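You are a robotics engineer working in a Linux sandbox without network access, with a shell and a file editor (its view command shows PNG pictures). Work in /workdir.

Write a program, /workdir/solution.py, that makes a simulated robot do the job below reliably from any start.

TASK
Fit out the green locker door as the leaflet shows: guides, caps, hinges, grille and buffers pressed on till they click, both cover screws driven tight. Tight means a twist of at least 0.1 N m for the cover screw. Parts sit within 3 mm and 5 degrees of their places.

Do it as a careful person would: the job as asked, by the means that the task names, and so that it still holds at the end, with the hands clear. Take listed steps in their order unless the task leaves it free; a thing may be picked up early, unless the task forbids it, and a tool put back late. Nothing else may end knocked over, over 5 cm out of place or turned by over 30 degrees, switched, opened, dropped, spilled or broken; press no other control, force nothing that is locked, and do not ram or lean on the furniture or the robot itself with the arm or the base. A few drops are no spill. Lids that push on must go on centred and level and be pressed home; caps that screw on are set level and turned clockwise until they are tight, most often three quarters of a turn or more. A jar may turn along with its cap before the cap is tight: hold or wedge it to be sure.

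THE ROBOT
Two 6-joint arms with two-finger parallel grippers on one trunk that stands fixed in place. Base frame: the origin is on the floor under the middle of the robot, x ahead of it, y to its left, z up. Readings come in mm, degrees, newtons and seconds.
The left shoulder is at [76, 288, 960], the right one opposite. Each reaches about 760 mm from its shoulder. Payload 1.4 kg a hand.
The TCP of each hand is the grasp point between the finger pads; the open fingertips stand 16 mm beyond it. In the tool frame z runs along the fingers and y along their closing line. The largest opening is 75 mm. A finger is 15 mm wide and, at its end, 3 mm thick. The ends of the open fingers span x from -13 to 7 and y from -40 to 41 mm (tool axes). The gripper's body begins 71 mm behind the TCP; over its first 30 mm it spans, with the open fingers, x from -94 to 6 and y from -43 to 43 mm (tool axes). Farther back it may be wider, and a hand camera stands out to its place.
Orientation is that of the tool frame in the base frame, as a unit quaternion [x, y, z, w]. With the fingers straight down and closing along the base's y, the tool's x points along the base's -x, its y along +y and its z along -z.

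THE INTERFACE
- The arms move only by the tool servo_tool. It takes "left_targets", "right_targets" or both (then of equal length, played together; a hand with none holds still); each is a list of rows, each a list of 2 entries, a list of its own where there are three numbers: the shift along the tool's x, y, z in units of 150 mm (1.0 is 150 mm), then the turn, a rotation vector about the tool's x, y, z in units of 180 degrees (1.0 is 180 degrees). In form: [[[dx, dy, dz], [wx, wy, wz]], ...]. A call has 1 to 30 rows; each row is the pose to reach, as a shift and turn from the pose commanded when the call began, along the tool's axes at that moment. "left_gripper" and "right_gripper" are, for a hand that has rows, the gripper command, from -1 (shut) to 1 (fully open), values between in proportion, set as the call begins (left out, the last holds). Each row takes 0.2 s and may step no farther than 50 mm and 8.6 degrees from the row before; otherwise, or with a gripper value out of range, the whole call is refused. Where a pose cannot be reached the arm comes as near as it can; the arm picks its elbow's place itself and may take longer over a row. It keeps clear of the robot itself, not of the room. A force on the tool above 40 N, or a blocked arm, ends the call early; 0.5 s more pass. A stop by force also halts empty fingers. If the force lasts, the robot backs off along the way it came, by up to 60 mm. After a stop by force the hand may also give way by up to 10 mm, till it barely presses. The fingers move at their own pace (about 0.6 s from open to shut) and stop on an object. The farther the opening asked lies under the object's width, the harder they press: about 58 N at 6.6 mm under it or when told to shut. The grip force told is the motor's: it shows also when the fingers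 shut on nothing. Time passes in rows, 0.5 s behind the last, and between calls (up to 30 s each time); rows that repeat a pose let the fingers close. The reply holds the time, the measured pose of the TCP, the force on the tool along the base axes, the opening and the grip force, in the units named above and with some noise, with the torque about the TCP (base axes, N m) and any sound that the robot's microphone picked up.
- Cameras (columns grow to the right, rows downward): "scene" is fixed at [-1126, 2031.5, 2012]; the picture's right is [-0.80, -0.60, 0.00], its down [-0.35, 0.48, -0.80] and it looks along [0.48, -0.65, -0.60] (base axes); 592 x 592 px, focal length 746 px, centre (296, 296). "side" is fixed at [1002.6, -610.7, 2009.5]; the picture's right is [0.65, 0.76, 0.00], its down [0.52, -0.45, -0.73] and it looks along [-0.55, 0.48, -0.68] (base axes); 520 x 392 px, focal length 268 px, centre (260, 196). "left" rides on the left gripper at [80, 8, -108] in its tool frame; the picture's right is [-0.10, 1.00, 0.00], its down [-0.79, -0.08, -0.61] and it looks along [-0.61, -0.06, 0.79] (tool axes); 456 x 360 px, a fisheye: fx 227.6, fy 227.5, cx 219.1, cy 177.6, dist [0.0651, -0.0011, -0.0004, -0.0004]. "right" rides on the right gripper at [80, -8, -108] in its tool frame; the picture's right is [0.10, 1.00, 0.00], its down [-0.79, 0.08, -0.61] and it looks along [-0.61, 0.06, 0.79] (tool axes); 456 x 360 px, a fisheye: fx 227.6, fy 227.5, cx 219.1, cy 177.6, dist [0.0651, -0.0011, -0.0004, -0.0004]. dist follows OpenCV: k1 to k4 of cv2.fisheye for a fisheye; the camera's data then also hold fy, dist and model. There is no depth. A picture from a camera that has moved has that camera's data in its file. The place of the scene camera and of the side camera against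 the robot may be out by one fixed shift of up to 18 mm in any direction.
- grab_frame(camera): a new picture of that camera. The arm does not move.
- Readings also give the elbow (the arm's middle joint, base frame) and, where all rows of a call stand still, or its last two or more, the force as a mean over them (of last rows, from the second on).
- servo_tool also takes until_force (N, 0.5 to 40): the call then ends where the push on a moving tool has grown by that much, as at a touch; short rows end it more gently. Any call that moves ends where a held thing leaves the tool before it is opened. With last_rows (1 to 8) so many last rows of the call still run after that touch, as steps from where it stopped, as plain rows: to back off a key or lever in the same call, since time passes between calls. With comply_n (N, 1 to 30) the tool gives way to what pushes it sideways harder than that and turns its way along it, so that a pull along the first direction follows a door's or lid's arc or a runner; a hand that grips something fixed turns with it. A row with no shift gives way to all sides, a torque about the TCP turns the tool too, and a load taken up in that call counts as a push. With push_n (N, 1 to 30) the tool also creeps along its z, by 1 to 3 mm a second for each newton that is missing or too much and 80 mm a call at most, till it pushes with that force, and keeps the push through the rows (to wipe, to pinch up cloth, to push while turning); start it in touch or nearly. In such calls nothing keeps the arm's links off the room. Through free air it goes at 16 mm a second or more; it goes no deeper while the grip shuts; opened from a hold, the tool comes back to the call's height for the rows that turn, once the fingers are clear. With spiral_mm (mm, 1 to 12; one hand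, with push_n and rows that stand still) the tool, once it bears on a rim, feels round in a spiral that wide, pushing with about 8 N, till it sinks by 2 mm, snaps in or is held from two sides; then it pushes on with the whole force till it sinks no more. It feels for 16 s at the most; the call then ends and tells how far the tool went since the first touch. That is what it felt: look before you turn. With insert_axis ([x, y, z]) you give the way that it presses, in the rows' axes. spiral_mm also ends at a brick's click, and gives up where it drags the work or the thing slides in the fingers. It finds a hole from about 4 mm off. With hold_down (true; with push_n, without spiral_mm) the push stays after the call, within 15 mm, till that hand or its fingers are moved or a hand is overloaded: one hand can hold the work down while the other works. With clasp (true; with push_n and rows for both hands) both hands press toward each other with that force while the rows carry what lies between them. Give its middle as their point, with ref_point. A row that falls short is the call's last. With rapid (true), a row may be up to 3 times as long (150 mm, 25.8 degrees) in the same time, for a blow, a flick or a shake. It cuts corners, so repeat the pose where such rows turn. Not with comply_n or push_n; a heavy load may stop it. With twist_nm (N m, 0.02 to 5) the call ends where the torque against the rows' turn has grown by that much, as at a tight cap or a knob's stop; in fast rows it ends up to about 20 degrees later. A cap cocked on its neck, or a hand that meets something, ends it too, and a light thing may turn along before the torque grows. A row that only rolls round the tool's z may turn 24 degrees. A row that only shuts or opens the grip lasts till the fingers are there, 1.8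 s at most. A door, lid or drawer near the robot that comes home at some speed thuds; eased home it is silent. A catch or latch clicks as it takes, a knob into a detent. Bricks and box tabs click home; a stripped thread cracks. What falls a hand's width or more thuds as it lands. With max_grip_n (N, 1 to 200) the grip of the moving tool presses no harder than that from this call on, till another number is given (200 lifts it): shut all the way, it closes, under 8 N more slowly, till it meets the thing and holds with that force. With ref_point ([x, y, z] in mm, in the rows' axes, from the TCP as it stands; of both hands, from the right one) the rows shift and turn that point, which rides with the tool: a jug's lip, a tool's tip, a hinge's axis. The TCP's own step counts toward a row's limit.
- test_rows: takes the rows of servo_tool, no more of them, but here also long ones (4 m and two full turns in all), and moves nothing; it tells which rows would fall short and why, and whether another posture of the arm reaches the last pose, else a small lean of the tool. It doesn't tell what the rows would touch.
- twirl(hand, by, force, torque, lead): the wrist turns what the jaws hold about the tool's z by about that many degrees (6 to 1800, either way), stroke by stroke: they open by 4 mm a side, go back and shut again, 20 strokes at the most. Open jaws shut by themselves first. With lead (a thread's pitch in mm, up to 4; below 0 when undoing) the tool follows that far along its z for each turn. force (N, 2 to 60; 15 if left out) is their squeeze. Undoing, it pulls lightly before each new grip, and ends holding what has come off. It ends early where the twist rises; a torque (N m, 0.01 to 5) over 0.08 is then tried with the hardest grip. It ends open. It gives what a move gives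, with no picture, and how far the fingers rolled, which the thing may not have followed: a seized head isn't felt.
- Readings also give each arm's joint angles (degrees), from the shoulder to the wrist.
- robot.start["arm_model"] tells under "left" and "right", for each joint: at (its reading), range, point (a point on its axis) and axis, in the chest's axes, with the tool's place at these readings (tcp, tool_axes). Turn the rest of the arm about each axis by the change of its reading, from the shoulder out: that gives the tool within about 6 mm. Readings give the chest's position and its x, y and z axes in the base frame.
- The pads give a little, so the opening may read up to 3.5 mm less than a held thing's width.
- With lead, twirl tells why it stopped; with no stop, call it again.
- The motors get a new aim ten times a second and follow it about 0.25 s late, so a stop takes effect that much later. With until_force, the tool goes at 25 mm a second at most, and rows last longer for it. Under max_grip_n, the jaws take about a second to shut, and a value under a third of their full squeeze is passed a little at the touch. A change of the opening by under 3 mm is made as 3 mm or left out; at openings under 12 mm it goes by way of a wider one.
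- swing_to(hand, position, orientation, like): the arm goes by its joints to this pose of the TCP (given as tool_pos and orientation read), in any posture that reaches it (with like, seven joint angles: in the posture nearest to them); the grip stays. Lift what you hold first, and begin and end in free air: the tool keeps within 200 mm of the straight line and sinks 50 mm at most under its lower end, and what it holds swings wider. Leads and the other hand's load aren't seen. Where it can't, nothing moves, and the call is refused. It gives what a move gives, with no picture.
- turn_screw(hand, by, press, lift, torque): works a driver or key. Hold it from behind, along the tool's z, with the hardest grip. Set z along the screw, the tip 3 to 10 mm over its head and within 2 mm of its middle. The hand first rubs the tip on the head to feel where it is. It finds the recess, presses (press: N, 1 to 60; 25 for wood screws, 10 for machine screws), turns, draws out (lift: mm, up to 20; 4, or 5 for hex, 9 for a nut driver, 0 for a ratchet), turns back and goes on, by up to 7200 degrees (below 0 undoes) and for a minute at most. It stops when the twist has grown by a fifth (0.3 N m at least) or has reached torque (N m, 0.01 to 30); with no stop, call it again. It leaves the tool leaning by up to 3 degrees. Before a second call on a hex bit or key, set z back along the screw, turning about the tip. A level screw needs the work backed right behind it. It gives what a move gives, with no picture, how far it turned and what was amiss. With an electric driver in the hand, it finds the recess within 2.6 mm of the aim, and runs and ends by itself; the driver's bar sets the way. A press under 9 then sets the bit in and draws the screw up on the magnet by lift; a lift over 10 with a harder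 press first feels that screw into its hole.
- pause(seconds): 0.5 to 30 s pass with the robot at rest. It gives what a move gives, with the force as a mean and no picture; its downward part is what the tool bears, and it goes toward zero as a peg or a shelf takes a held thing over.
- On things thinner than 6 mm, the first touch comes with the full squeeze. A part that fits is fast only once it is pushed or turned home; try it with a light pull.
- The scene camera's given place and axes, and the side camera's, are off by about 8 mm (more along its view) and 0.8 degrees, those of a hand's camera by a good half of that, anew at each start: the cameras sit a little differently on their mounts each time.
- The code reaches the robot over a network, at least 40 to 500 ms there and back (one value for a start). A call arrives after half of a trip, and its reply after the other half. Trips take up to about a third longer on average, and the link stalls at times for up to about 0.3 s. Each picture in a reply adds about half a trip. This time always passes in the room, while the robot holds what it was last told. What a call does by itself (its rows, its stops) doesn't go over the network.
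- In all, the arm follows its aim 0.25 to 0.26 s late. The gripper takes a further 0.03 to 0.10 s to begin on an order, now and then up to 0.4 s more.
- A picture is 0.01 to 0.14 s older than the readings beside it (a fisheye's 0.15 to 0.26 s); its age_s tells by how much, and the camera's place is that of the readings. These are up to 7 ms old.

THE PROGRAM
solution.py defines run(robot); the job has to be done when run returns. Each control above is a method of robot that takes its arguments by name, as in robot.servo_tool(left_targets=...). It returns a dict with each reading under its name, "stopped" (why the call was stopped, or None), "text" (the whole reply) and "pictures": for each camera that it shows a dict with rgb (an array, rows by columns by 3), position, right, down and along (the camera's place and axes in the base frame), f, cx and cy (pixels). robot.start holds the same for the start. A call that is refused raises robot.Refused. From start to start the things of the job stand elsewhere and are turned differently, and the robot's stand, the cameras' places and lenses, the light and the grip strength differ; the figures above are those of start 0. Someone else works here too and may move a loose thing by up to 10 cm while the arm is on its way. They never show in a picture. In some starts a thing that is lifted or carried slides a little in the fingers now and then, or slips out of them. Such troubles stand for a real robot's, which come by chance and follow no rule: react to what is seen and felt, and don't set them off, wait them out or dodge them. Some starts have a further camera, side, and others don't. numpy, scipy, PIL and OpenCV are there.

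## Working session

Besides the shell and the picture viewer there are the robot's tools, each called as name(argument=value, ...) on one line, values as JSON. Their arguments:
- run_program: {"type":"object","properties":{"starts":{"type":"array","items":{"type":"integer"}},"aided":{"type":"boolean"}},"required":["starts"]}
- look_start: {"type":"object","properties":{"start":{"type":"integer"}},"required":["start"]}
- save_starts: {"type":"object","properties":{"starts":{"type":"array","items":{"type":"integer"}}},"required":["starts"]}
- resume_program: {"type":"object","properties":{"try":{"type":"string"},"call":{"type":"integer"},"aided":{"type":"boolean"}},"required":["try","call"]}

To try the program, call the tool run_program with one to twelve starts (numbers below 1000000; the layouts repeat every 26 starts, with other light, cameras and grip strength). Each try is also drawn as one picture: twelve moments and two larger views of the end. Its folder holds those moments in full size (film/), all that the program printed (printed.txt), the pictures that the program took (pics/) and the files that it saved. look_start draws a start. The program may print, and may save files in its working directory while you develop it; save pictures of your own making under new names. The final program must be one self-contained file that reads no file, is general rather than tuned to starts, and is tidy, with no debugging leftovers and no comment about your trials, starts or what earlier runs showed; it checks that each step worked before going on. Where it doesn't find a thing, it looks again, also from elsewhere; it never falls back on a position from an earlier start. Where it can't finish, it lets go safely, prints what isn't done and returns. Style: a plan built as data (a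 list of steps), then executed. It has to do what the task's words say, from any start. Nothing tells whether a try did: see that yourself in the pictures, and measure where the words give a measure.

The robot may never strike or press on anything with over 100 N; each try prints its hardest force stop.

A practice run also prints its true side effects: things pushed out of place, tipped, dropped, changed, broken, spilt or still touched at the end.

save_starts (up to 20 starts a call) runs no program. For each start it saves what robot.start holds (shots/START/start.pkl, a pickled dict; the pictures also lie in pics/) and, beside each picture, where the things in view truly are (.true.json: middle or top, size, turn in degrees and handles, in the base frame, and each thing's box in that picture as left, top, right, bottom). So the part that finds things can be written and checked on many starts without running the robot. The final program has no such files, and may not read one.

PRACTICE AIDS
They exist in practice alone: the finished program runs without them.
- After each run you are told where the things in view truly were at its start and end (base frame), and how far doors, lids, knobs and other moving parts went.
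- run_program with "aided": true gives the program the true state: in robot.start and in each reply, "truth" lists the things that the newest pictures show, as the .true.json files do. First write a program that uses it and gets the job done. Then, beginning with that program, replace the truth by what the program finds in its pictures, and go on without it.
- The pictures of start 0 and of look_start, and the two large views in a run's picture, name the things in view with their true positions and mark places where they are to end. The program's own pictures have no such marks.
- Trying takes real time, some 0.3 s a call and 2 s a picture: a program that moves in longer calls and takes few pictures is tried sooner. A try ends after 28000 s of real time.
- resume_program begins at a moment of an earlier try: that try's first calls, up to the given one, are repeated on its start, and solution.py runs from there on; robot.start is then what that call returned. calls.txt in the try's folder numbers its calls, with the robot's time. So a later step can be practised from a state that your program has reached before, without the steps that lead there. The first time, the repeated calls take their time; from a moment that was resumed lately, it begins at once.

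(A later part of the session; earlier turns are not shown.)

```bash
cd /workdir; cat src/70_survey.py src/74_handling.py
```

```text
# ---------------------------------------------------------------- the bench

# Poses of the left hand, mirrored for the right: place, heading, lean, opening.
# The first views are given in the robot's frame, the others in the kit's.
FIRST_VIEWS = [((440, 130, 970), -20, 30, 75), ((430, -20, 950), -60, 28, 45), ((500, 30, 940), -30, 38, 75),
               ((520, 250, 980), -10, 35, 75), ((350, -100, 990), -55, 25, 75)]
DOOR_VIEWS = [((-130, 0, 110), -85, 15, 30), ((-70, 120, 100), 25, 20, 50),
              ((-120, 130, 90), -40, -10, 10), ((-10, 90, 80), -80, 35, 75), ((60, 70, 90), -15, 35, 75)]
BOARD_VIEWS = [((60, 250, 110), 0, 30, 75), ((50, 420, 110), 5, 30, 75), ((-30, 400, 130), 0, 8, 75),
               ((-30, 250, 130), -5, 8, 75), ((-170, 90, 130), -15, 0, 75), ((-175, 250, 130), -5, 0, 75),
               ((-175, 400, 130), 0, 0, 75)]
IN_SIGHT = np.array([(5, 0, 45), (45, 0, 40), (5, 0, 90), (60, 0, 80), (10, 0, 150), (90, 0, 130), (10, 0, 230)])
DETOURS = [np.array([0, -lift, lift * tuck, 0, 0, 0]) for lift in range(0, 44, 4) for tuck in (0, 0.5)]


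@dataclass
class Load:
    """A part in a hand: its pose in the tool's frame, the doubt about that, and the width between the pads."""
    part: Part
    pose: np.ndarray
    doubt: np.ndarray
    width: float
    hold: int | None = None


class Bench:
    """Both arms, what they have seen of the kit, and how they get about over it."""

    def __init__(self, robot):
        self.robot = robot
        self.arms = [Arm(robot, hand) for hand in HANDS]
        self.parts = []

    def bodies(self, *without):
        """The parts that lie or sit somewhere."""
        without += tuple(arm.load.part for arm in self.arms if arm.load)
        return [part.body for part in self.parts if part not in without]

    def headroom(self, arm, room, tools, *gaps):
        """How far a hand and its load could sink from these poses."""
        points = [finger_points(np.r_[TIP_POINTS, SHANK_POINTS], *gaps), BODY_POINTS]
        if arm.load:
            points.append(carry(arm.load.pose, arm.load.part.kind.skin))
        return room.loose.clearance(carry(tools, np.concatenate(points)))

    def overhead(self, arm, room, pose, *gaps):
        """The pose raised till the hand is well clear, as far as the arm reaches."""
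        poses = np.array([shifted(pose, rise * Z) for rise in range(0, 84, 4)])
        wanted = np.ceil((14 - self.headroom(arm, room, pose, *gaps)) / 4)
        return poses[int(np.clip(wanted, 0, max(0, np.cumprod(arm.reach(poses)[1] > 0.3).sum() - 1)))]

    def cross(self, arm, room, joints, opening=None, **options):
        """Rise, and swing to these joint readings on a way that clears the room."""
        gaps = arm.gap, arm.gap if opening is None else opening
        above = self.overhead(arm, room, arm.pose, *gaps)
        if above[2, 3] > arm.pose[2, 3] + 1:
            arm.glide(above, 70, still=0)
        best = []
        for detour in DETOURS:
            stops = np.clip([arm.joints + detour, joints + detour], JOINT_LOW, JOINT_HIGH)
            way = np.concatenate([np.linspace(arm.joints, stops[0], 4), np.linspace(*stops, 24), np.linspace(stops[1], joints, 4)])
            tools = np.array([arm.predict(each, 0)[0] for each in way])
            spare = self.headroom(arm, room, tools, *gaps)
            needed = np.min([spare[k] - 4 + 0.2 * np.linalg.norm(tools[:, :3, 3] - tools[k, :3, 3], axis=1) for k in (0, -1)], 0)
            best.append((min(0, (spare - np.minimum(needed, 25)).min()), stops if detour.any() else []))
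            if best[-1][0] == 0:
                break
        log("   way", len(best), "%.0f" % max(best, key=first)[0])  #DBG
        arm.swing(*max(best, key=first)[1], joints, opening=opening, **options)

    def park(self, arm):
        if not arm.parked:
            self.cross(arm, Room(self.bodies()), solve(arm.hand, frame((200, SIDE[arm.hand] * 450, 980), leaning(0, -5)))[0])
            arm.parked = True

    def travel(self, arm, pose, opening=None):
        """Bring a hand down to a pose and to rest there, with the other one out of its way."""
        self.park(self.arms[arm is self.arms[0]])
        room, step = Room(self.bodies()), offset(pose, arm.pose)
        if np.linalg.norm(step[:2]) > 8 or np.linalg.norm(step[3:]) > 5:
            above = self.overhead(arm, room, pose, arm.gap, arm.gap if opening is None else opening)
            if above[2, 3] < pose[2, 3] + 1:
                return self.cross(arm, room, arm.joints_for(pose), opening, still=3)
            self.cross(arm, room, arm.joints_for(above), opening)
        arm.glide(pose, opening=opening, still=3)

    def snap(self, arm):
        reply = self.robot.grab_frame(camera=arm.hand)
        return View(arm, reply["pictures"][arm.hand])

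    def locate(self, view, scales=(4, 4, 2, 2, 1, 1)):
        """Find where the hand truly is from its newest view, and let the arm learn from it."""
        arm, guess = view.arm, view.pose
        held = [(arm.load.part.kind.model, guess @ arm.load.pose)] if arm.load else []
        information, agreement = fit_view(view, LANDMARKS, self.bodies() + held, arm.uncertainty() * 1.5, scales)
        arm.learn(view.pose, information)
        log("   look", offset(view.pose, guess), "ok %.2f" % agreement)  #DBG
        return view

    def look(self, arm):
        return self.locate(self.snap(arm))

    def evidence(self, view, *without):
        return Evidence(view, FURNITURE + self.bodies(*without))

    def viewpoint(self, arm, place, heading, lean):
        """The nearest pose to this one, mirrored for a right hand, that the arm reaches with ease."""
        pose = frame(np.multiply(place, (1, SIDE[arm.hand], 1)), leaning(SIDE[arm.hand] * heading, lean))
        outward = unit((pose[:3, 3] - carry(arm.base, shoulder(arm.hand) + 60 * X)) * (1, 1, 0))
        poses = [nudged(pose, np.r_[-outward * 3 * k, np.cross(outward, Z) * k]) for k in range(-6, 50)]
        margins = arm.reach(np.array(poses))[1]
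        return poses[np.argmin(np.abs(np.arange(-6, 50)) + 100 * np.maximum(5 - margins, 0))]

    def find_door(self, arm):
        """Find the kit from above, and from there a first guess at the arm's errors."""
        side, views, kit = SIDE[arm.hand], [], None
        for place, heading, lean, opening in FIRST_VIEWS:
            if kit is None:
                arm.swing(solve(arm.hand, frame(np.multiply(place, (1, side, 1)), leaning(side * heading, lean)))[0],
                          opening=opening, still=3)
                views.append(self.snap(arm))
                if len(views) >= 3:
                    fit_mount(arm, views)
                    kit = find_kit(views)
        if kit is None:
            raise Trouble("the door is not in sight")
        arm.base = inverse(kit)
        for view in views * 2:
            arm.forget(view.joints)
            arm.joints, arm.slack, arm.residue = view.joints, view.slack, np.zeros(6)
            view.pose = arm.pose
            self.locate(view, (8, 8, 8, 8, 4, 4, 4, 2, 2, 1, 1))
        return views

    def survey(self):
        """Let each arm learn its errors over the door and look over its side of the board, then find the parts."""
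        views = []
        for arm, other in (self.arms, self.arms[::-1]):
            self.park(other)
            mine = self.find_door(arm)
            for *pose, opening in DOOR_VIEWS + BOARD_VIEWS:
                arm.swing(arm.joints_for(self.viewpoint(arm, *pose)), opening=opening, still=3)
                mine.append(self.snap(arm))
                if len(mine) == 6:
                    fit_mount(arm, mine)
                self.locate(mine[-1], (8, 8, 4, 4, 4, 2, 2, 1, 1))
            views += mine
        evidence = [self.evidence(view) for view in views]
        self.parts.append(find_leaflet(evidence))
        for each in evidence:
            each.add(self.parts[0].body)
        self.parts += find_parts(evidence, ["screwdriver"] + [step.name for step in PLAN if step.action == "fit"])

    def look_at(self, spot, earlier, nearest=0):
        """A view of a spot, as close and steep as can be, and from another side than the earlier views."""
        room, offers = Room(self.bodies()), []
        turns = np.array([frame(turn=leaning(heading, lean)) for heading in range(-150, 151, 15) for lean in range(-24, 50, 8)])
        tools = np.concatenate([frame(spot) @ turns @ frame(-point) for point in IN_SIGHT if point[2] >= nearest])
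        for arm in self.arms:
            eyes = (tools @ arm.mount)[:, :3, 3] - spot
            worth = np.sqrt(np.maximum(unit(eyes)[:, 2], 0)) / np.linalg.norm(eyes, axis=1) * (1.0 if arm.parked else 1.2)
            for view in earlier:
                worth *= np.minimum(1, 0.3 + np.linalg.norm(eyes + spot - view.camera[:3, 3], axis=1) / 160)
            worth *= (reach_cost(arm, tools) < 0.5) & (self.headroom(arm, room, tools, WIDEST) > 12)
            offers.append((worth.max(), arm, tools[worth.argmax()]))
        worth, arm, tool = max(offers, key=first)
        if worth <= 0:
            return []
        self.travel(arm, tool, WIDEST)
        return [self.look(arm)]

    def sweeps(self, spot):
        """Ever wider looks for a thing that was last at this spot, if anywhere: new views, and the area that they cover."""
        if spot is not None:
            spot, views = np.r_[np.clip(spot[:2], *WORKTOP), FLOOR], []
            for _ in range(3):
                views += self.look_at(spot, views)
            yield views, spot[:2] - 130, spot[:2] + 130
            yield [view for side in (X, Y, -X, -Y) for view in self.look_at(spot + 85 * side, [], 80)], spot[:2] - 190, spot[:2] + 190
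        for shift, turn in (((20, -60, 10), 25), ((-10, 50, 0), -25)):
            views = []
            for arm in self.arms:
                for place, heading, lean, _ in DOOR_VIEWS[-2:] + BOARD_VIEWS:
                    self.travel(arm, self.viewpoint(arm, np.add(place, shift), heading + turn, lean), WIDEST)
                    views.append(self.look(arm))
            yield views, *WORKTOP

    def search(self, name, lost=None):
        """Find a loose part anew, first around the place where it was lost."""
        self.parts, evidence = [part for part in self.parts if part is not lost], []
        for views, low, high in self.sweeps(lost and lost.centre):
            evidence = evidence[-12:] + [self.evidence(view) for view in views]
            found = evidence and find_parts(evidence, [name], low, high, KINDS[name].plain)
            if found:
                self.parts += found
                found[0].seen_close = True
                return found[0]
        raise Trouble(f"a {name} is nowhere to be seen")


# ---------------------------------------------------------------- handling parts

HOVER = 28.0
SLIDE = np.diag([5, 0.8, 5, 3, 15, 3.0]) ** 2


def upward(tool):
    """The way up that keeps the pads in their planes."""
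    return unit(Z - tool[:3, 1] * tool[2, 1])


def within(step, shift, turn):
    return np.linalg.norm(step[:3]) < shift and np.linalg.norm(step[3:]) < turn


class Handler(Bench):
    """Takes parts up, carries them and lays them down."""

    def recheck(self, arm, part):
        """Look at a part from where the hand is, and make sure that it lies as it was thought to."""
        evidence = [self.evidence(self.look(arm), part)]
        seen = refined(part.kind, part.pose, evidence, (2, 2, 1, 1), part.level, 0.3)
        twins = [] if part.seen_close else [refined(part.kind, pose, evidence, (2, 1, 1), False, 0.3) for pose in part.kind.twins(seen.pose)]
        part.sure = (seen.sharpness > 0.5 and within(part.kind.apart(seen.pose, part.pose), 4, 8)
                     and all(twin.score < 1.05 * seen.score for twin in twins))
        log("  recheck", part.sure, seen.info, part.kind.apart(seen.pose, part.pose), *[twin.info for twin in twins])  #DBG
        show(self, evidence[0].view, seen, "re")  #DBG
        if not part.sure:
            raise Mishap(f"the {part.kind.name} does not lie as it did")
        part.pose = seen.pose

    def take(self, arm, part, tool, width, hold=None):
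        """Come down on a part, shut the fingers on it and lift it. Without a planned hold, any width will do."""
        room, grip, up = Room(self.bodies(part)), inverse(part.pose) @ tool, upward(tool)
        opening = width + 6 if hold is None else room.opening(tool, width)
        self.travel(arm, shifted(tool, HOVER * up), opening)
        self.recheck(arm, part)
        tool = part.pose @ grip
        arm.glide(shifted(tool, 6 * up), 40)
        arm.ease_to(tool, up=up)
        if room.for_tips(tool, width, reliefs=[room.exact])[0] < 1.5:
            arm.push(1.5, 4)
        arm.wait(4, opening=0)
        if arm.gap < 2.5 or (hold is not None and abs(arm.gap + 0.8 - width) > 3):
            part.sure = False
            self.withdraw(arm, opening)
            raise Mishap(f"the fingers missed the {part.kind.name}")
        miss, axes = inverse(tool) @ arm.pose, arm.pose[:3, :3]
        doubt = np.diag([0, 0, 0, 1.5, 3, 1.5]) ** 2
        doubt[:3, :3] = axes.T @ np.diag([1.3, 1.3, 0.6]) ** 2 @ axes * np.outer((1, 0.4, 1), (1, 0.4, 1))
        arm.load = Load(part, inverse(grip @ frame(miss[:3, 3] * (1, 0, 1), rotvec(miss) * Y)), doubt, arm.gap + 0.8, hold)
        part.fitted = False
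        arm.glide(shifted(arm.pose, HOVER * Z), 40, still=0)

    def withdraw(self, arm, opening):
        arm.wait(3, opening=opening)
        arm.load = None
        arm.glide(shifted(arm.pose, HOVER * upward(arm.pose)), 40, still=3)

    def release(self, arm):
        arm.load.part.pose = arm.pose @ arm.load.pose
        self.withdraw(arm, Room(self.bodies()).opening(arm.pose, arm.load.width))

    def find_load(self, view):
        """Find how the part sits in the fingers; it may have slid. False if the picture does not show that."""
        load, evidence = view.arm.load, self.evidence(view)
        kind, guess = load.part.kind, view.pose @ load.pose
        spread = lever(carry(guess, kind.model.middle) - carry(view.pose, 7 * Z), view.pose[:3, :3])
        steady, slid = (judged(kind, fit_body(kind.model, guess, [view], lambda _: evidence.bodies, spread @ doubt @ spread.T, scales), [evidence])
                        for doubt, scales in ((load.doubt, (2, 2, 1, 1)), (SLIDE, (8, 4, 4, 2, 2, 1, 1))))
        best = slid if slid.score > 1.15 * steady.score + 3 else steady
        log("  inhand", best is slid, steady.info, offset(steady.pose, guess), slid.info, offset(slid.pose, guess))  #DBG
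        show(self, view, best, "in")  #DBG
        if best.sharpness > 0.3:
            load.pose = inverse(view.pose) @ best.pose
        return best.sharpness > 0.3

    def can_reach(self, arm, room, pose):
        """Whether the hand can bring its load to this pose, as it holds it now."""
        tool, width = pose @ inverse(arm.load.pose), arm.load.width
        return arm.reach(tool)[1] > -0.5 and room.for_tips(tool, width, reliefs=[room.close])[0] > -2 and room.for_rest(tool, width) > -1

    def hover(self, arm, room, pose, height):
        """Hold the load this high over a pose and look at both. The route is dropped if the load sits badly for it."""
        self.travel(arm, shifted(pose, height * Z) @ inverse(arm.load.pose))
        self.check_grip(arm)
        view = self.look(arm)
        if not (self.find_load(view) and self.can_reach(arm, room, pose)) and arm.load.hold is not None:
            arm.load.hold = None
            raise Mishap(f"the {arm.load.part.kind.name} sits badly in the fingers")
        return view

    def check_grip(self, arm):
        if arm.gap < 1.5:
            part, part.pose, part.sure = arm.load.part, arm.pose @ arm.load.pose, False
            arm.load = None
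            raise Mishap(f"the {part.kind.name} slipped out")

    def lay_down(self, arm, room, pose):
        """Leave the load on the ground at about this pose."""
        part = arm.load.part
        self.hover(arm, room, pose, 12 - min(0, room.exact.clearance(carry(pose, part.kind.skin))))
        tool = pose @ inverse(arm.load.pose)
        sink = min(room.exact.clearance(carry(pose, part.kind.skin)), room.for_tips(tool, arm.load.width, reliefs=[room.exact])[0])
        arm.glide(shifted(tool, (2.5 - sink) * Z), 30)
        arm.push(2, 7)
        self.release(arm)
        part.pose, part.level = rested(part.kind, part.pose), True

    def back_off(self):
        """After a mishap, note what has been lost and rise from whatever was touched."""
        for arm in self.arms:
            with contextlib.suppress(Mishap):
                if not arm.parked:
                    if arm.load:
                        arm.wait(3)
                        self.check_grip(arm)
                    arm.glide(self.overhead(arm, Room(self.bodies()), arm.pose, arm.gap), 40)
```

```bash
cd /workdir; cat src/76_fitting.py src/80_plan.py src/99_debug.py; cat dev/dbg.py
```

```text
# ---------------------------------------------------------------- fitting parts

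MOVES = 18
# Where fingertips may press on a part, and how far apart.
PRESS_POINTS = {"grille": ((0, 0, 16.2), 26), "hinge": ((1, 0, 2.5), 6), "stiffener": ((0, 0, 15.7), 14)}
COVER_TOP = FLOOR + 33.6
TWIST = 0.17
# How the aim is shifted from one try at a seat to the next, and the tries that end with a spiral.
PECKS = 0.7 * np.array([0 * X, 0 * X, 0 * X, X, -X, Y, -Y])
SPIRALS = (2, 4, 6)


def height(arm, seat):
    """How far the load's centre is above where it would be in the seat."""
    log("  height", offset(arm.pose @ arm.load.pose, seat))  #DBG
    return carry(arm.pose @ arm.load.pose - seat, arm.load.part.kind.centre)[2]


class Fitter(Handler):
    """Carries out the steps of the job."""

    def choose(self, step):
        """The loose part that is easiest to bring to the step's place, with its routes."""
        loose = [part for part in self.parts if part.kind.name == step.name and not part.fitted] or [self.search(step.name)]
        offers = [(part, Routes(part.kind, step.goals(), self.arms, Room(self.bodies(part)))) for part in loose]
        return min(offers, key=lambda offer: offer[1].best_pick(offer[0].pose)[0])

    def fit(self, step):
        """Bring a part to its place with as many moves as that takes, and see that it sits there."""
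        part, routes = self.choose(step)
        shunned, presses = np.zeros(routes.size), 0
        for _ in range(MOVES):
            holder = next((arm for arm in self.arms if arm.load), None)
            try:
                if holder:
                    self.deliver(holder, step, routes)
                elif not part.sure:
                    part = self.search(step.name, part)
                elif step.name in PRESS_POINTS and within(part.kind.apart(part.pose, step.seat), 14, 20) and presses < 3:
                    presses += 1
                    self.press(part, step)
                else:
                    presses = 0
                    self.fetch(part, routes, shunned)
            except Mishap as mishap:
                log("  MISHAP", mishap)  #DBG
                self.back_off()
            if part.fitted:
                return
        raise Trouble(f"the {step.name} does not go home")

    def fetch(self, part, routes, shunned):
        """Take a part in the hold that its best route starts with, or else in any way that gets it out."""
        cost, hold, tool = routes.best_pick(part.pose, shunned)
        log(" fetch %.1f" % cost, part.centre, describe(routes, hold, tool))  #DBG
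        if np.isfinite(cost):
            arm, grip = divmod(hold, len(routes.grips.poses))
            part.pose = tool @ inverse(routes.grips.poses[grip])
            shunned[np.abs(np.arange(routes.size) - hold) < 3] += 0.25
            return self.take(self.arms[arm], part, tool, routes.grips.widths[grip], hold)
        grips = rough_grips(part, self.arms, routes.room)
        log(" rough", [round(each[0], 1) for each in grips[:3]])  #DBG
        if not grips:
            raise Trouble(f"no hand can take the {part.kind.name}")
        _, arm, tool, gap = grips[np.random.default_rng(int(self.arms[0].reply["time_s"])).integers(min(3, len(grips)))]
        self.take(arm, part, tool, gap - 6)

    def deliver(self, arm, step, routes):
        """Bring the load to its place, or lay it down where it can be taken in a better way."""
        pose, goal = (None, None) if arm.load.hold is None else routes.best_place(arm.load.hold)
        log(" deliver", goal, None if pose is None else pose[:3, 3])  #DBG
        if goal is None:
            self.lay_down(arm, routes.room, routes.any_place(arm) if pose is None else pose)
        else:
            self.insert(arm, step, routes.room, pose, goal > 0)

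    def insert(self, arm, step, room, seat, leans):
        """Lower the load into its seat, aiming anew while it stands on the rim, and let go. A leaning one is only set down."""
        part, load, aim = arm.load.part, arm.load, seat
        rim = part.kind.filling[:, 2].min() - room.tight.clearance(carry(seat, part.kind.filling))
        arm.clicked = False
        for tries, peck in enumerate(PECKS):
            view = self.hover(arm, room, aim, rim + (7 if tries else 10))
            if step.on:
                aim = self.seat_on(step.on, view, seat)
            arm.ease_to(shifted(aim @ inverse(load.pose), (rim - 0.7) * Z + peck), np.clip(part.kind.model.radius, 25, 120))
            arm.push(min(step.push, 5), 10)
            if not leans:
                self.press_home(arm, step, aim, rim, tries in SPIRALS)
            arm.push(1, 4)
            if leans or arm.clicked or height(arm, aim) < 3:
                self.release(arm)
                return self.inspect(arm, part, step)
            self.feel_rim(arm, aim, rim)
        load.hold = None
        raise Mishap(f"the {step.name} did not find its seat")

    def press_home(self, arm, step, seat, rim, feeling):
        """Push on a load that is not yet home, and feel around for the seat if that is wanted."""
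        def short():
            return not arm.clicked and (step.clicks or height(arm, seat) > 1.5)

        if short() and (step.clicks or height(arm, seat) < rim - 2):
            arm.push(max(step.push, 9))
        if short() and feeling:
            arm.push(max(step.push, 8), 10, spiral_mm=8 if height(arm, seat) > rim - 4 else 4)
        if short() and step.clicks and height(arm, seat) < rim - 7:
            arm.push(30)

    def feel_rim(self, arm, seat, rim):
        """A load that stands on the rim tells how low it hangs, which a picture along the camera's ray does not."""
        view = self.look(arm)
        pose, rise = arm.pose @ arm.load.pose, rim - height(arm, seat)
        if abs(rise) < 2.5:
            ray = view.camera[:3, 3] - carry(pose, arm.load.part.kind.centre)
            arm.load.pose = inverse(arm.pose) @ shifted(pose, 0.7 * rise * ray / ray[2])

    def seat_on(self, name, view, seat):
        """A seat on a part that has some play, moved to where this view shows that part."""
        host, load = next(part for part in self.parts if part.kind.name == name), view.arm.load
        others = FURNITURE + self.bodies(host) + [(load.part.kind.model, view.pose @ load.pose)]
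        prior = np.array([0.6, 0.6, 0.05, 0.05, 0.05, 100 / host.kind.model.radius])
        host.pose = fit_body(host.kind.model, host.pose, [view], lambda _: others, prior, (2, 2, 1, 1))
        log("  host", offset(host.pose, host.seat))  #DBG
        return shifted(seat, (carry(host.pose @ inverse(host.seat), seat[:3, 3]) - seat[:3, 3]) * (1, 1, 0))

    def inspect(self, arm, part, step):
        """Look at a part that has been let go at its place, and note whether it sits there."""
        kind, views = part.kind, [self.look(arm)]
        seat = min((step.seat @ turn for turn in kind.symmetry), key=lambda pose: np.linalg.norm(offset(pose, part.pose)[3:]))
        for _ in range(3):
            evidence = [self.evidence(view, part) for view in views]
            home = refined(kind, seat, evidence, (2, 1, 1), False, 0.12)
            free = ranked(refined(kind, pose, evidence, (4, 2, 2, 1, 1), False, 0.6) for pose in (shifted(seat, 4 * Z), part.pose))[0]
            miss = kind.apart(home.pose, seat)
            sits = home.sharpness > 0.3 and within(miss, 2, 3.5) and (free.score < 1.15 * home.score + 3 or within(kind.apart(free.pose, seat), 2, 3.5))
            log("  inspect", sits, arm.clicked, home.info, miss, free.info, kind.apart(free.pose, seat))  #DBG
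            show(self, views[-1], home if sits else free, "ok" if sits else "bad")  #DBG
            if sits or len(views) > 2:
                break
            views += self.look_at(carry(seat, kind.centre), views)
        part.pose, part.seat, part.level = nudged(seat, miss * (1, 1, 0, 0, 0, 1)) if sits else free.pose, seat, False
        part.sure, part.fitted = sits or free.sharpness > 0.5, sits and (arm.clicked or not step.clicks)

    def press(self, part, step):
        """Slide a part that lies on its seat into line with the fingertips, and press it home."""
        point, opening = PRESS_POINTS[step.name]
        room, offers = Room(self.bodies()), []
        for arm, heading, lean in itertools.product(self.arms, range(-90, 91, 15), range(0, 50, 5)):
            turn = leaning(heading, lean)
            tool = frame(carry(part.pose, point) - turn @ (6.3 * (lean > 0), 0, 16.7), turn)
            if room.for_tips(tool, opening, reliefs=[room.close])[0] > -3 and room.for_rest(tool, opening) > 6:
                offers.append((reach_cost(arm, tool[None])[0] + lean / 100 + abs(heading) / 150, arm, tool))
        cost, arm, tool = min(offers, key=first, default=(np.inf, None, None))
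        if np.isinf(cost):
            raise Mishap(f"no fingertip reaches the {step.name}")
        grip = inverse(part.pose) @ tool
        self.travel(arm, shifted(tool, 14 * Z), opening)
        part.pose = refined(part.kind, part.pose, [self.evidence(self.look(arm), part)], (2, 1, 1), False, 0.15).pose
        arm.ease_to(shifted(part.pose @ grip, 2 * Z))
        arm.clicked, miss = False, part.kind.apart(step.seat, part.pose)
        log("  press", miss)  #DBG
        arm.push(4)
        if not within(miss * (1, 1, 0, 0, 0, 1), 0.6, 0.8):
            arm.glide(nudged(arm.pose, miss * (1.2, 1.2, 0, 0, 0, 1), part.centre), 5, **arm.downward(5))
        arm.push(step.push, 10, spiral_mm=3)
        if step.clicks and not arm.clicked:
            arm.push(30)
        arm.push(1, 5)
        arm.glide(shifted(arm.pose, HOVER * Z), 40, still=3)
        self.inspect(arm, part, step)

    def stroke(self, place):
        """The arm and its poses for the longest clockwise stroke with the fingertips on a screw's head."""
        headings, offers = np.arange(150, -151, -7.5), []
        for arm, lean in itertools.product(self.arms, range(0, 36, 5)):
            pad = leaning(0, lean) @ np.array([(0.4 + min(lean, 15) / 5, 0, 15), (6.3, 0, 16.7)]).T
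            tool = frame((-pad[0, 0], 0, COVER_TOP + 1.4 - pad[2, 1]), leaning(0, lean))
            tools = np.array([frame(np.multiply(place, (1, 1, 0)), heading * Z) @ tool for heading in headings])
            runs = [list(run) for fine, run in itertools.groupby(range(len(tools)), (arm.reach(tools)[1] > 4).__getitem__) if fine]
            for run in runs:
                spare = max(0, len(run) - 25) // 2
                offers.append((min(len(run), 25) - lean * 0.4, arm, tools[run[spare:len(run) - spare]]))
        if not offers:
            raise Trouble("no hand reaches a cover screw")
        return max(offers, key=first)[1:]

    def drive(self, step):
        """Turn a screw in between the fingertips, stroke by stroke, till two strokes in a row meet the twist."""
        screw = min(self.parts, key=lambda part: np.linalg.norm(part.pose[:3, 3] - step.seat[:3, 3]))
        arm, tools = self.stroke(step.place)
        self.travel(arm, shifted(tools[0], 16 * Z), 22)
        self.look(arm)
        turned, stops = 0, 0
        while stops < 2:
            if turned > 4000:
                raise Trouble("a cover screw does not get tight")
            arm.ease_to(tools[0])
            arm.wait(3, opening=0)
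            if not 6 < arm.gap < 13:
                self.withdraw(arm, 22)
                raise Trouble("a cover screw is out of its hole")
            free = arm.follow([arm.joints_for(tool) for tool in tools[1:]], twist_nm=TWIST)
            done = int(np.argmin([np.linalg.norm(offset(tool, arm.pose)[3:]) for tool in tools]))
            turned, stops = turned + max(7.5 * done, 30), 0 if free else 1 + stops * (done < 5)
            log("  stroke", turned, stops, offset(arm.pose, tools[done]))  #DBG
            arm.wait(3, opening=22)
            if stops < 2:
                arm.follow([arm.joints_for(shifted(tool, 2.5 * Z)) for tool in tools[done::-1]], still=3)
                if turned % 900 < 7.5 * len(tools):
                    self.look(arm)
        self.withdraw(arm, 22)
        evidence = [self.evidence(self.look(arm), screw)]
        down = shifted(step.seat, -6 * Z)
        heads = [judged(screw.kind, shifted(down, height * Z), evidence) for height in (0, 2, 4, 6)]
        log("  heads", *[head.info for head in heads])  #DBG
        show(self, evidence[0].view, heads[0], "screw")  #DBG
        screw.pose = down

    def finish(self):
        """Lay down what is still held, and take the hands away."""
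        for arm in self.arms:
            with contextlib.suppress(Trouble):
                if arm.load:
                    part, arm.load.hold = arm.load.part, None
                    routes = Routes(part.kind, [(part.pose, 0)], self.arms, Room(self.bodies()))
                    self.lay_down(arm, routes.room, routes.any_place(arm))
        for arm in self.arms:
            with contextlib.suppress(Trouble):
                self.park(arm)


# ---------------------------------------------------------------- the job

@dataclass(frozen=True)
class Step:
    """A part goes to a place on the door. It is pushed with some force, and may be set down with a lean where the arms are short."""
    name: str
    place: tuple
    heading: float = 0
    push: float = 6
    clicks: bool = False
    lean: float = 0
    on: str | None = None
    action: str = "fit"

    @property
    def seat(self):
        return frame(np.add(self.place, FLOOR * Z), self.heading * Z)

    def goals(self):
        model, goals = KINDS[self.name].model, [(self.seat, 0)]
        for lean, low in itertools.product(np.arange(4, self.lean + 1, 4), (Y, -Y) if self.name == "hinge" else (-X,)):
            edge = carry(self.seat, model.corners[np.argmax(model.corners @ low - model.corners[:, 2])])
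            goals.append((nudged(self.seat, np.r_[0, 0, 0, lean * np.cross(Z, low)], edge), lean * 0.04))
        return goals


PLAN = [
    Step("lock case", (LOCK, 0, 0)),
    Step("follower", (LOCK, 0, 0), on="lock case"),
    Step("barrel", (LOCK, 22, 0), on="lock case"),
    Step("dead bolt", (LOCK, -26, 2), on="lock case"),
    Step("rod guide", (LOCK - 15, 135, 0), push=22, clicks=True),
    Step("rod guide", (LOCK + 15, -135, 0), push=22, clicks=True),
    Step("latch rod", (LOCK - 15, 0, 14), on="follower"),
    Step("latch rod", (LOCK + 15, 0, 14), heading=180, on="follower"),
    Step("lock cover", (LOCK, 0, 0.6)),
    Step("cover screw", (LOCK, 68, 25.6), push=3),
    Step("cover screw", (LOCK, -68, 25.6), push=3),
    Step("cover screw", (LOCK, 68, 25.6), action="drive"),
    Step("cover screw", (LOCK, -68, 25.6), action="drive"),
    Step("grille", (76, 0, 0), push=25, clicks=True, lean=40),
    Step("hinge", (75.7, 108, 0), push=22, clicks=True, lean=8),
    Step("hinge", (75.7, -108, 0), push=22, clicks=True, lean=8),
    Step("stiffener", (22, 0, 0), lean=16),
    Step("push cap", (22, 141.8, 2), push=20, clicks=True),
    Step("push cap", (22, -141.8, 2), push=20, clicks=True),
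    Step("buffer", (-92, 103, 0), push=20, clicks=True),
    Step("buffer", (-92, -103, 0), push=20, clicks=True),
]


def run(robot):
    fitter, left = Fitter(robot), list(PLAN)
    try:
        fitter.survey()
        while left:
            getattr(fitter, left[0].action)(left[0])
            left.pop(0)
    except Trouble as trouble:
        print(f"Stopped: {trouble}. Not done:", ", ".join(f"{step.action} {step.name}" for step in left))
    fitter.finish()
import sys; sys.path.insert(0, '/workdir/dev')  #DBG
from dbg import trace, log, show, describe  #DBG
import numpy as np,time
np.set_printoptions(precision=1,suppress=True,linewidth=200)
LOG=None;T0=time.time()
SKIP=('left_','right_','chest','head','time_s','left joints','right joints')
def log(*a,**k):
    global LOG
    if LOG is None: LOG=open('trace.txt','w')
    print(*a,file=LOG,flush=True,**k)
def extra(r): return ' | '.join(l for l in r['text'].split('\n') if l and not l.startswith(SKIP+('stop',)))
def trace(arm,rows,options):
    r=arm.reply;h=arm.hand
    log('%6.1f'%r['time_s'],h[0],len(rows),{k.split('_',1)[1] if k.startswith(h) else k:np.round(v,2).tolist() for k,v in options.items() if k!='insert_axis'},arm.pose[:3,3],'F',arm.force,'Mz',r[h+'_ft_torque'][2],'gap',arm.gap,r[h+'_grip_force'],(r['stopped'] or '')[:110],extra(r))
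N=[0]
def show(bench,view,part,tag):
    import cv2,lib,os
    from shape import overlay
    os.makedirs('o',exist_ok=True);N[0]+=1
    eye=lib.inverse(view.camera);c=view.project(part.centre);h=max(28,min(150,part.kind.model.radius*1.3*228/np.linalg.norm(view.camera[:3,3]-part.centre)))
    B=[part.body]+lib.FURNITURE+lib.gripper_bodies(view.arm.hand,view.pose,view.gap)+[p.body for p in bench.parts if p.fitted and p.kind is not part.kind]
    im=overlay(view.lens,view.image(1),[(m,eye@T) for m,T in B],(c-h,c+h),max(1,int(round(130/h))),[0,1],gamma=.9)
    cv2.putText(im,'%d %s'%(N[0],tag),(2,12),0,.45,(0,255,255),1)
    cv2.imwrite('o/%03d%s.png'%(N[0],tag),im);log('   pic',N[0],'call',getattr(bench.robot,'n',0))
def describe(R,hold,tool):
    if hold is None: return ''
    G=len(R.grips.poses);g=hold%G
    return '%s p%d pad%d pitch%d sl%d'%('lr'[hold//G],R.grips.pinches[g],g//72%6,np.degrees(np.arctan2(-tool[2,0],-tool[2,2])),np.degrees(np.arcsin(tool[2,1])))
class Counted:
    def __init__(s,robot,n=0): s.r=robot;s.n=n;s.start=robot.start;s.Refused=robot.Refused;s.truth={}
    def __getattr__(s,k):
        f=getattr(s.r,k)
        def g(**kw):
            r=f(**kw);s.n+=1;return r
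        return g
def kind_named(n):
    import lib;return lib.KINDS[n]
def save(f,name,k):
    import pickle,copyreg,lib
    copyreg.pickle(lib.Kind,lambda k:(kind_named,(k.name,)))
    R=f.robot;T=[a.lens.tables for a in f.arms];f.robot=None
    for a in f.arms: a.robot=None;a.lens.tables={}
    pickle.dump((f,k,R.n),open(name,'wb'));f.robot=R
    for a,t in zip(f.arms,T): a.robot=R;a.lens.tables=t
def dev_run(robot,steps=None,resume=None,goon=True):
    import lib,pickle,traceback
    if resume:
        f,k0,n=pickle.load(open(resume,'rb'));f.robot=R=Counted(robot,n)
        for a in f.arms: a.robot=R;a.read(robot.start)
    else:
        R=Counted(robot);f=lib.Fitter(R);k0=0;f.survey()
        log('# surveyed',len(f.parts),'real %.0f cpu %.0f'%(time.time()-T0,time.process_time()))
    bad=[]
    for k,st in enumerate(lib.PLAN):
        if k<k0 or (steps is not None and k not in steps): continue
        save(f,'state%02d.pkl'%k,k);log('# %d %s %s call %d real %.0f cpu %.0f'%(k,st.action,st.name,R.n,time.time()-T0,time.process_time()))
        try: getattr(f,st.action)(st)
        except Exception as e:
            log('# FAILED',traceback.format_exc() if not isinstance(e,lib.Trouble) else e);bad.append('%d %s'%(k,e))
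            try: f.finish()
            except Exception: log(traceback.format_exc())
            if not goon or len(bad)>3: break
    f.finish();save(f,'state99.pkl',99);log('# end real %.0f cpu %.0f'%(time.time()-T0,time.process_time()));print('failed:',bad)
```

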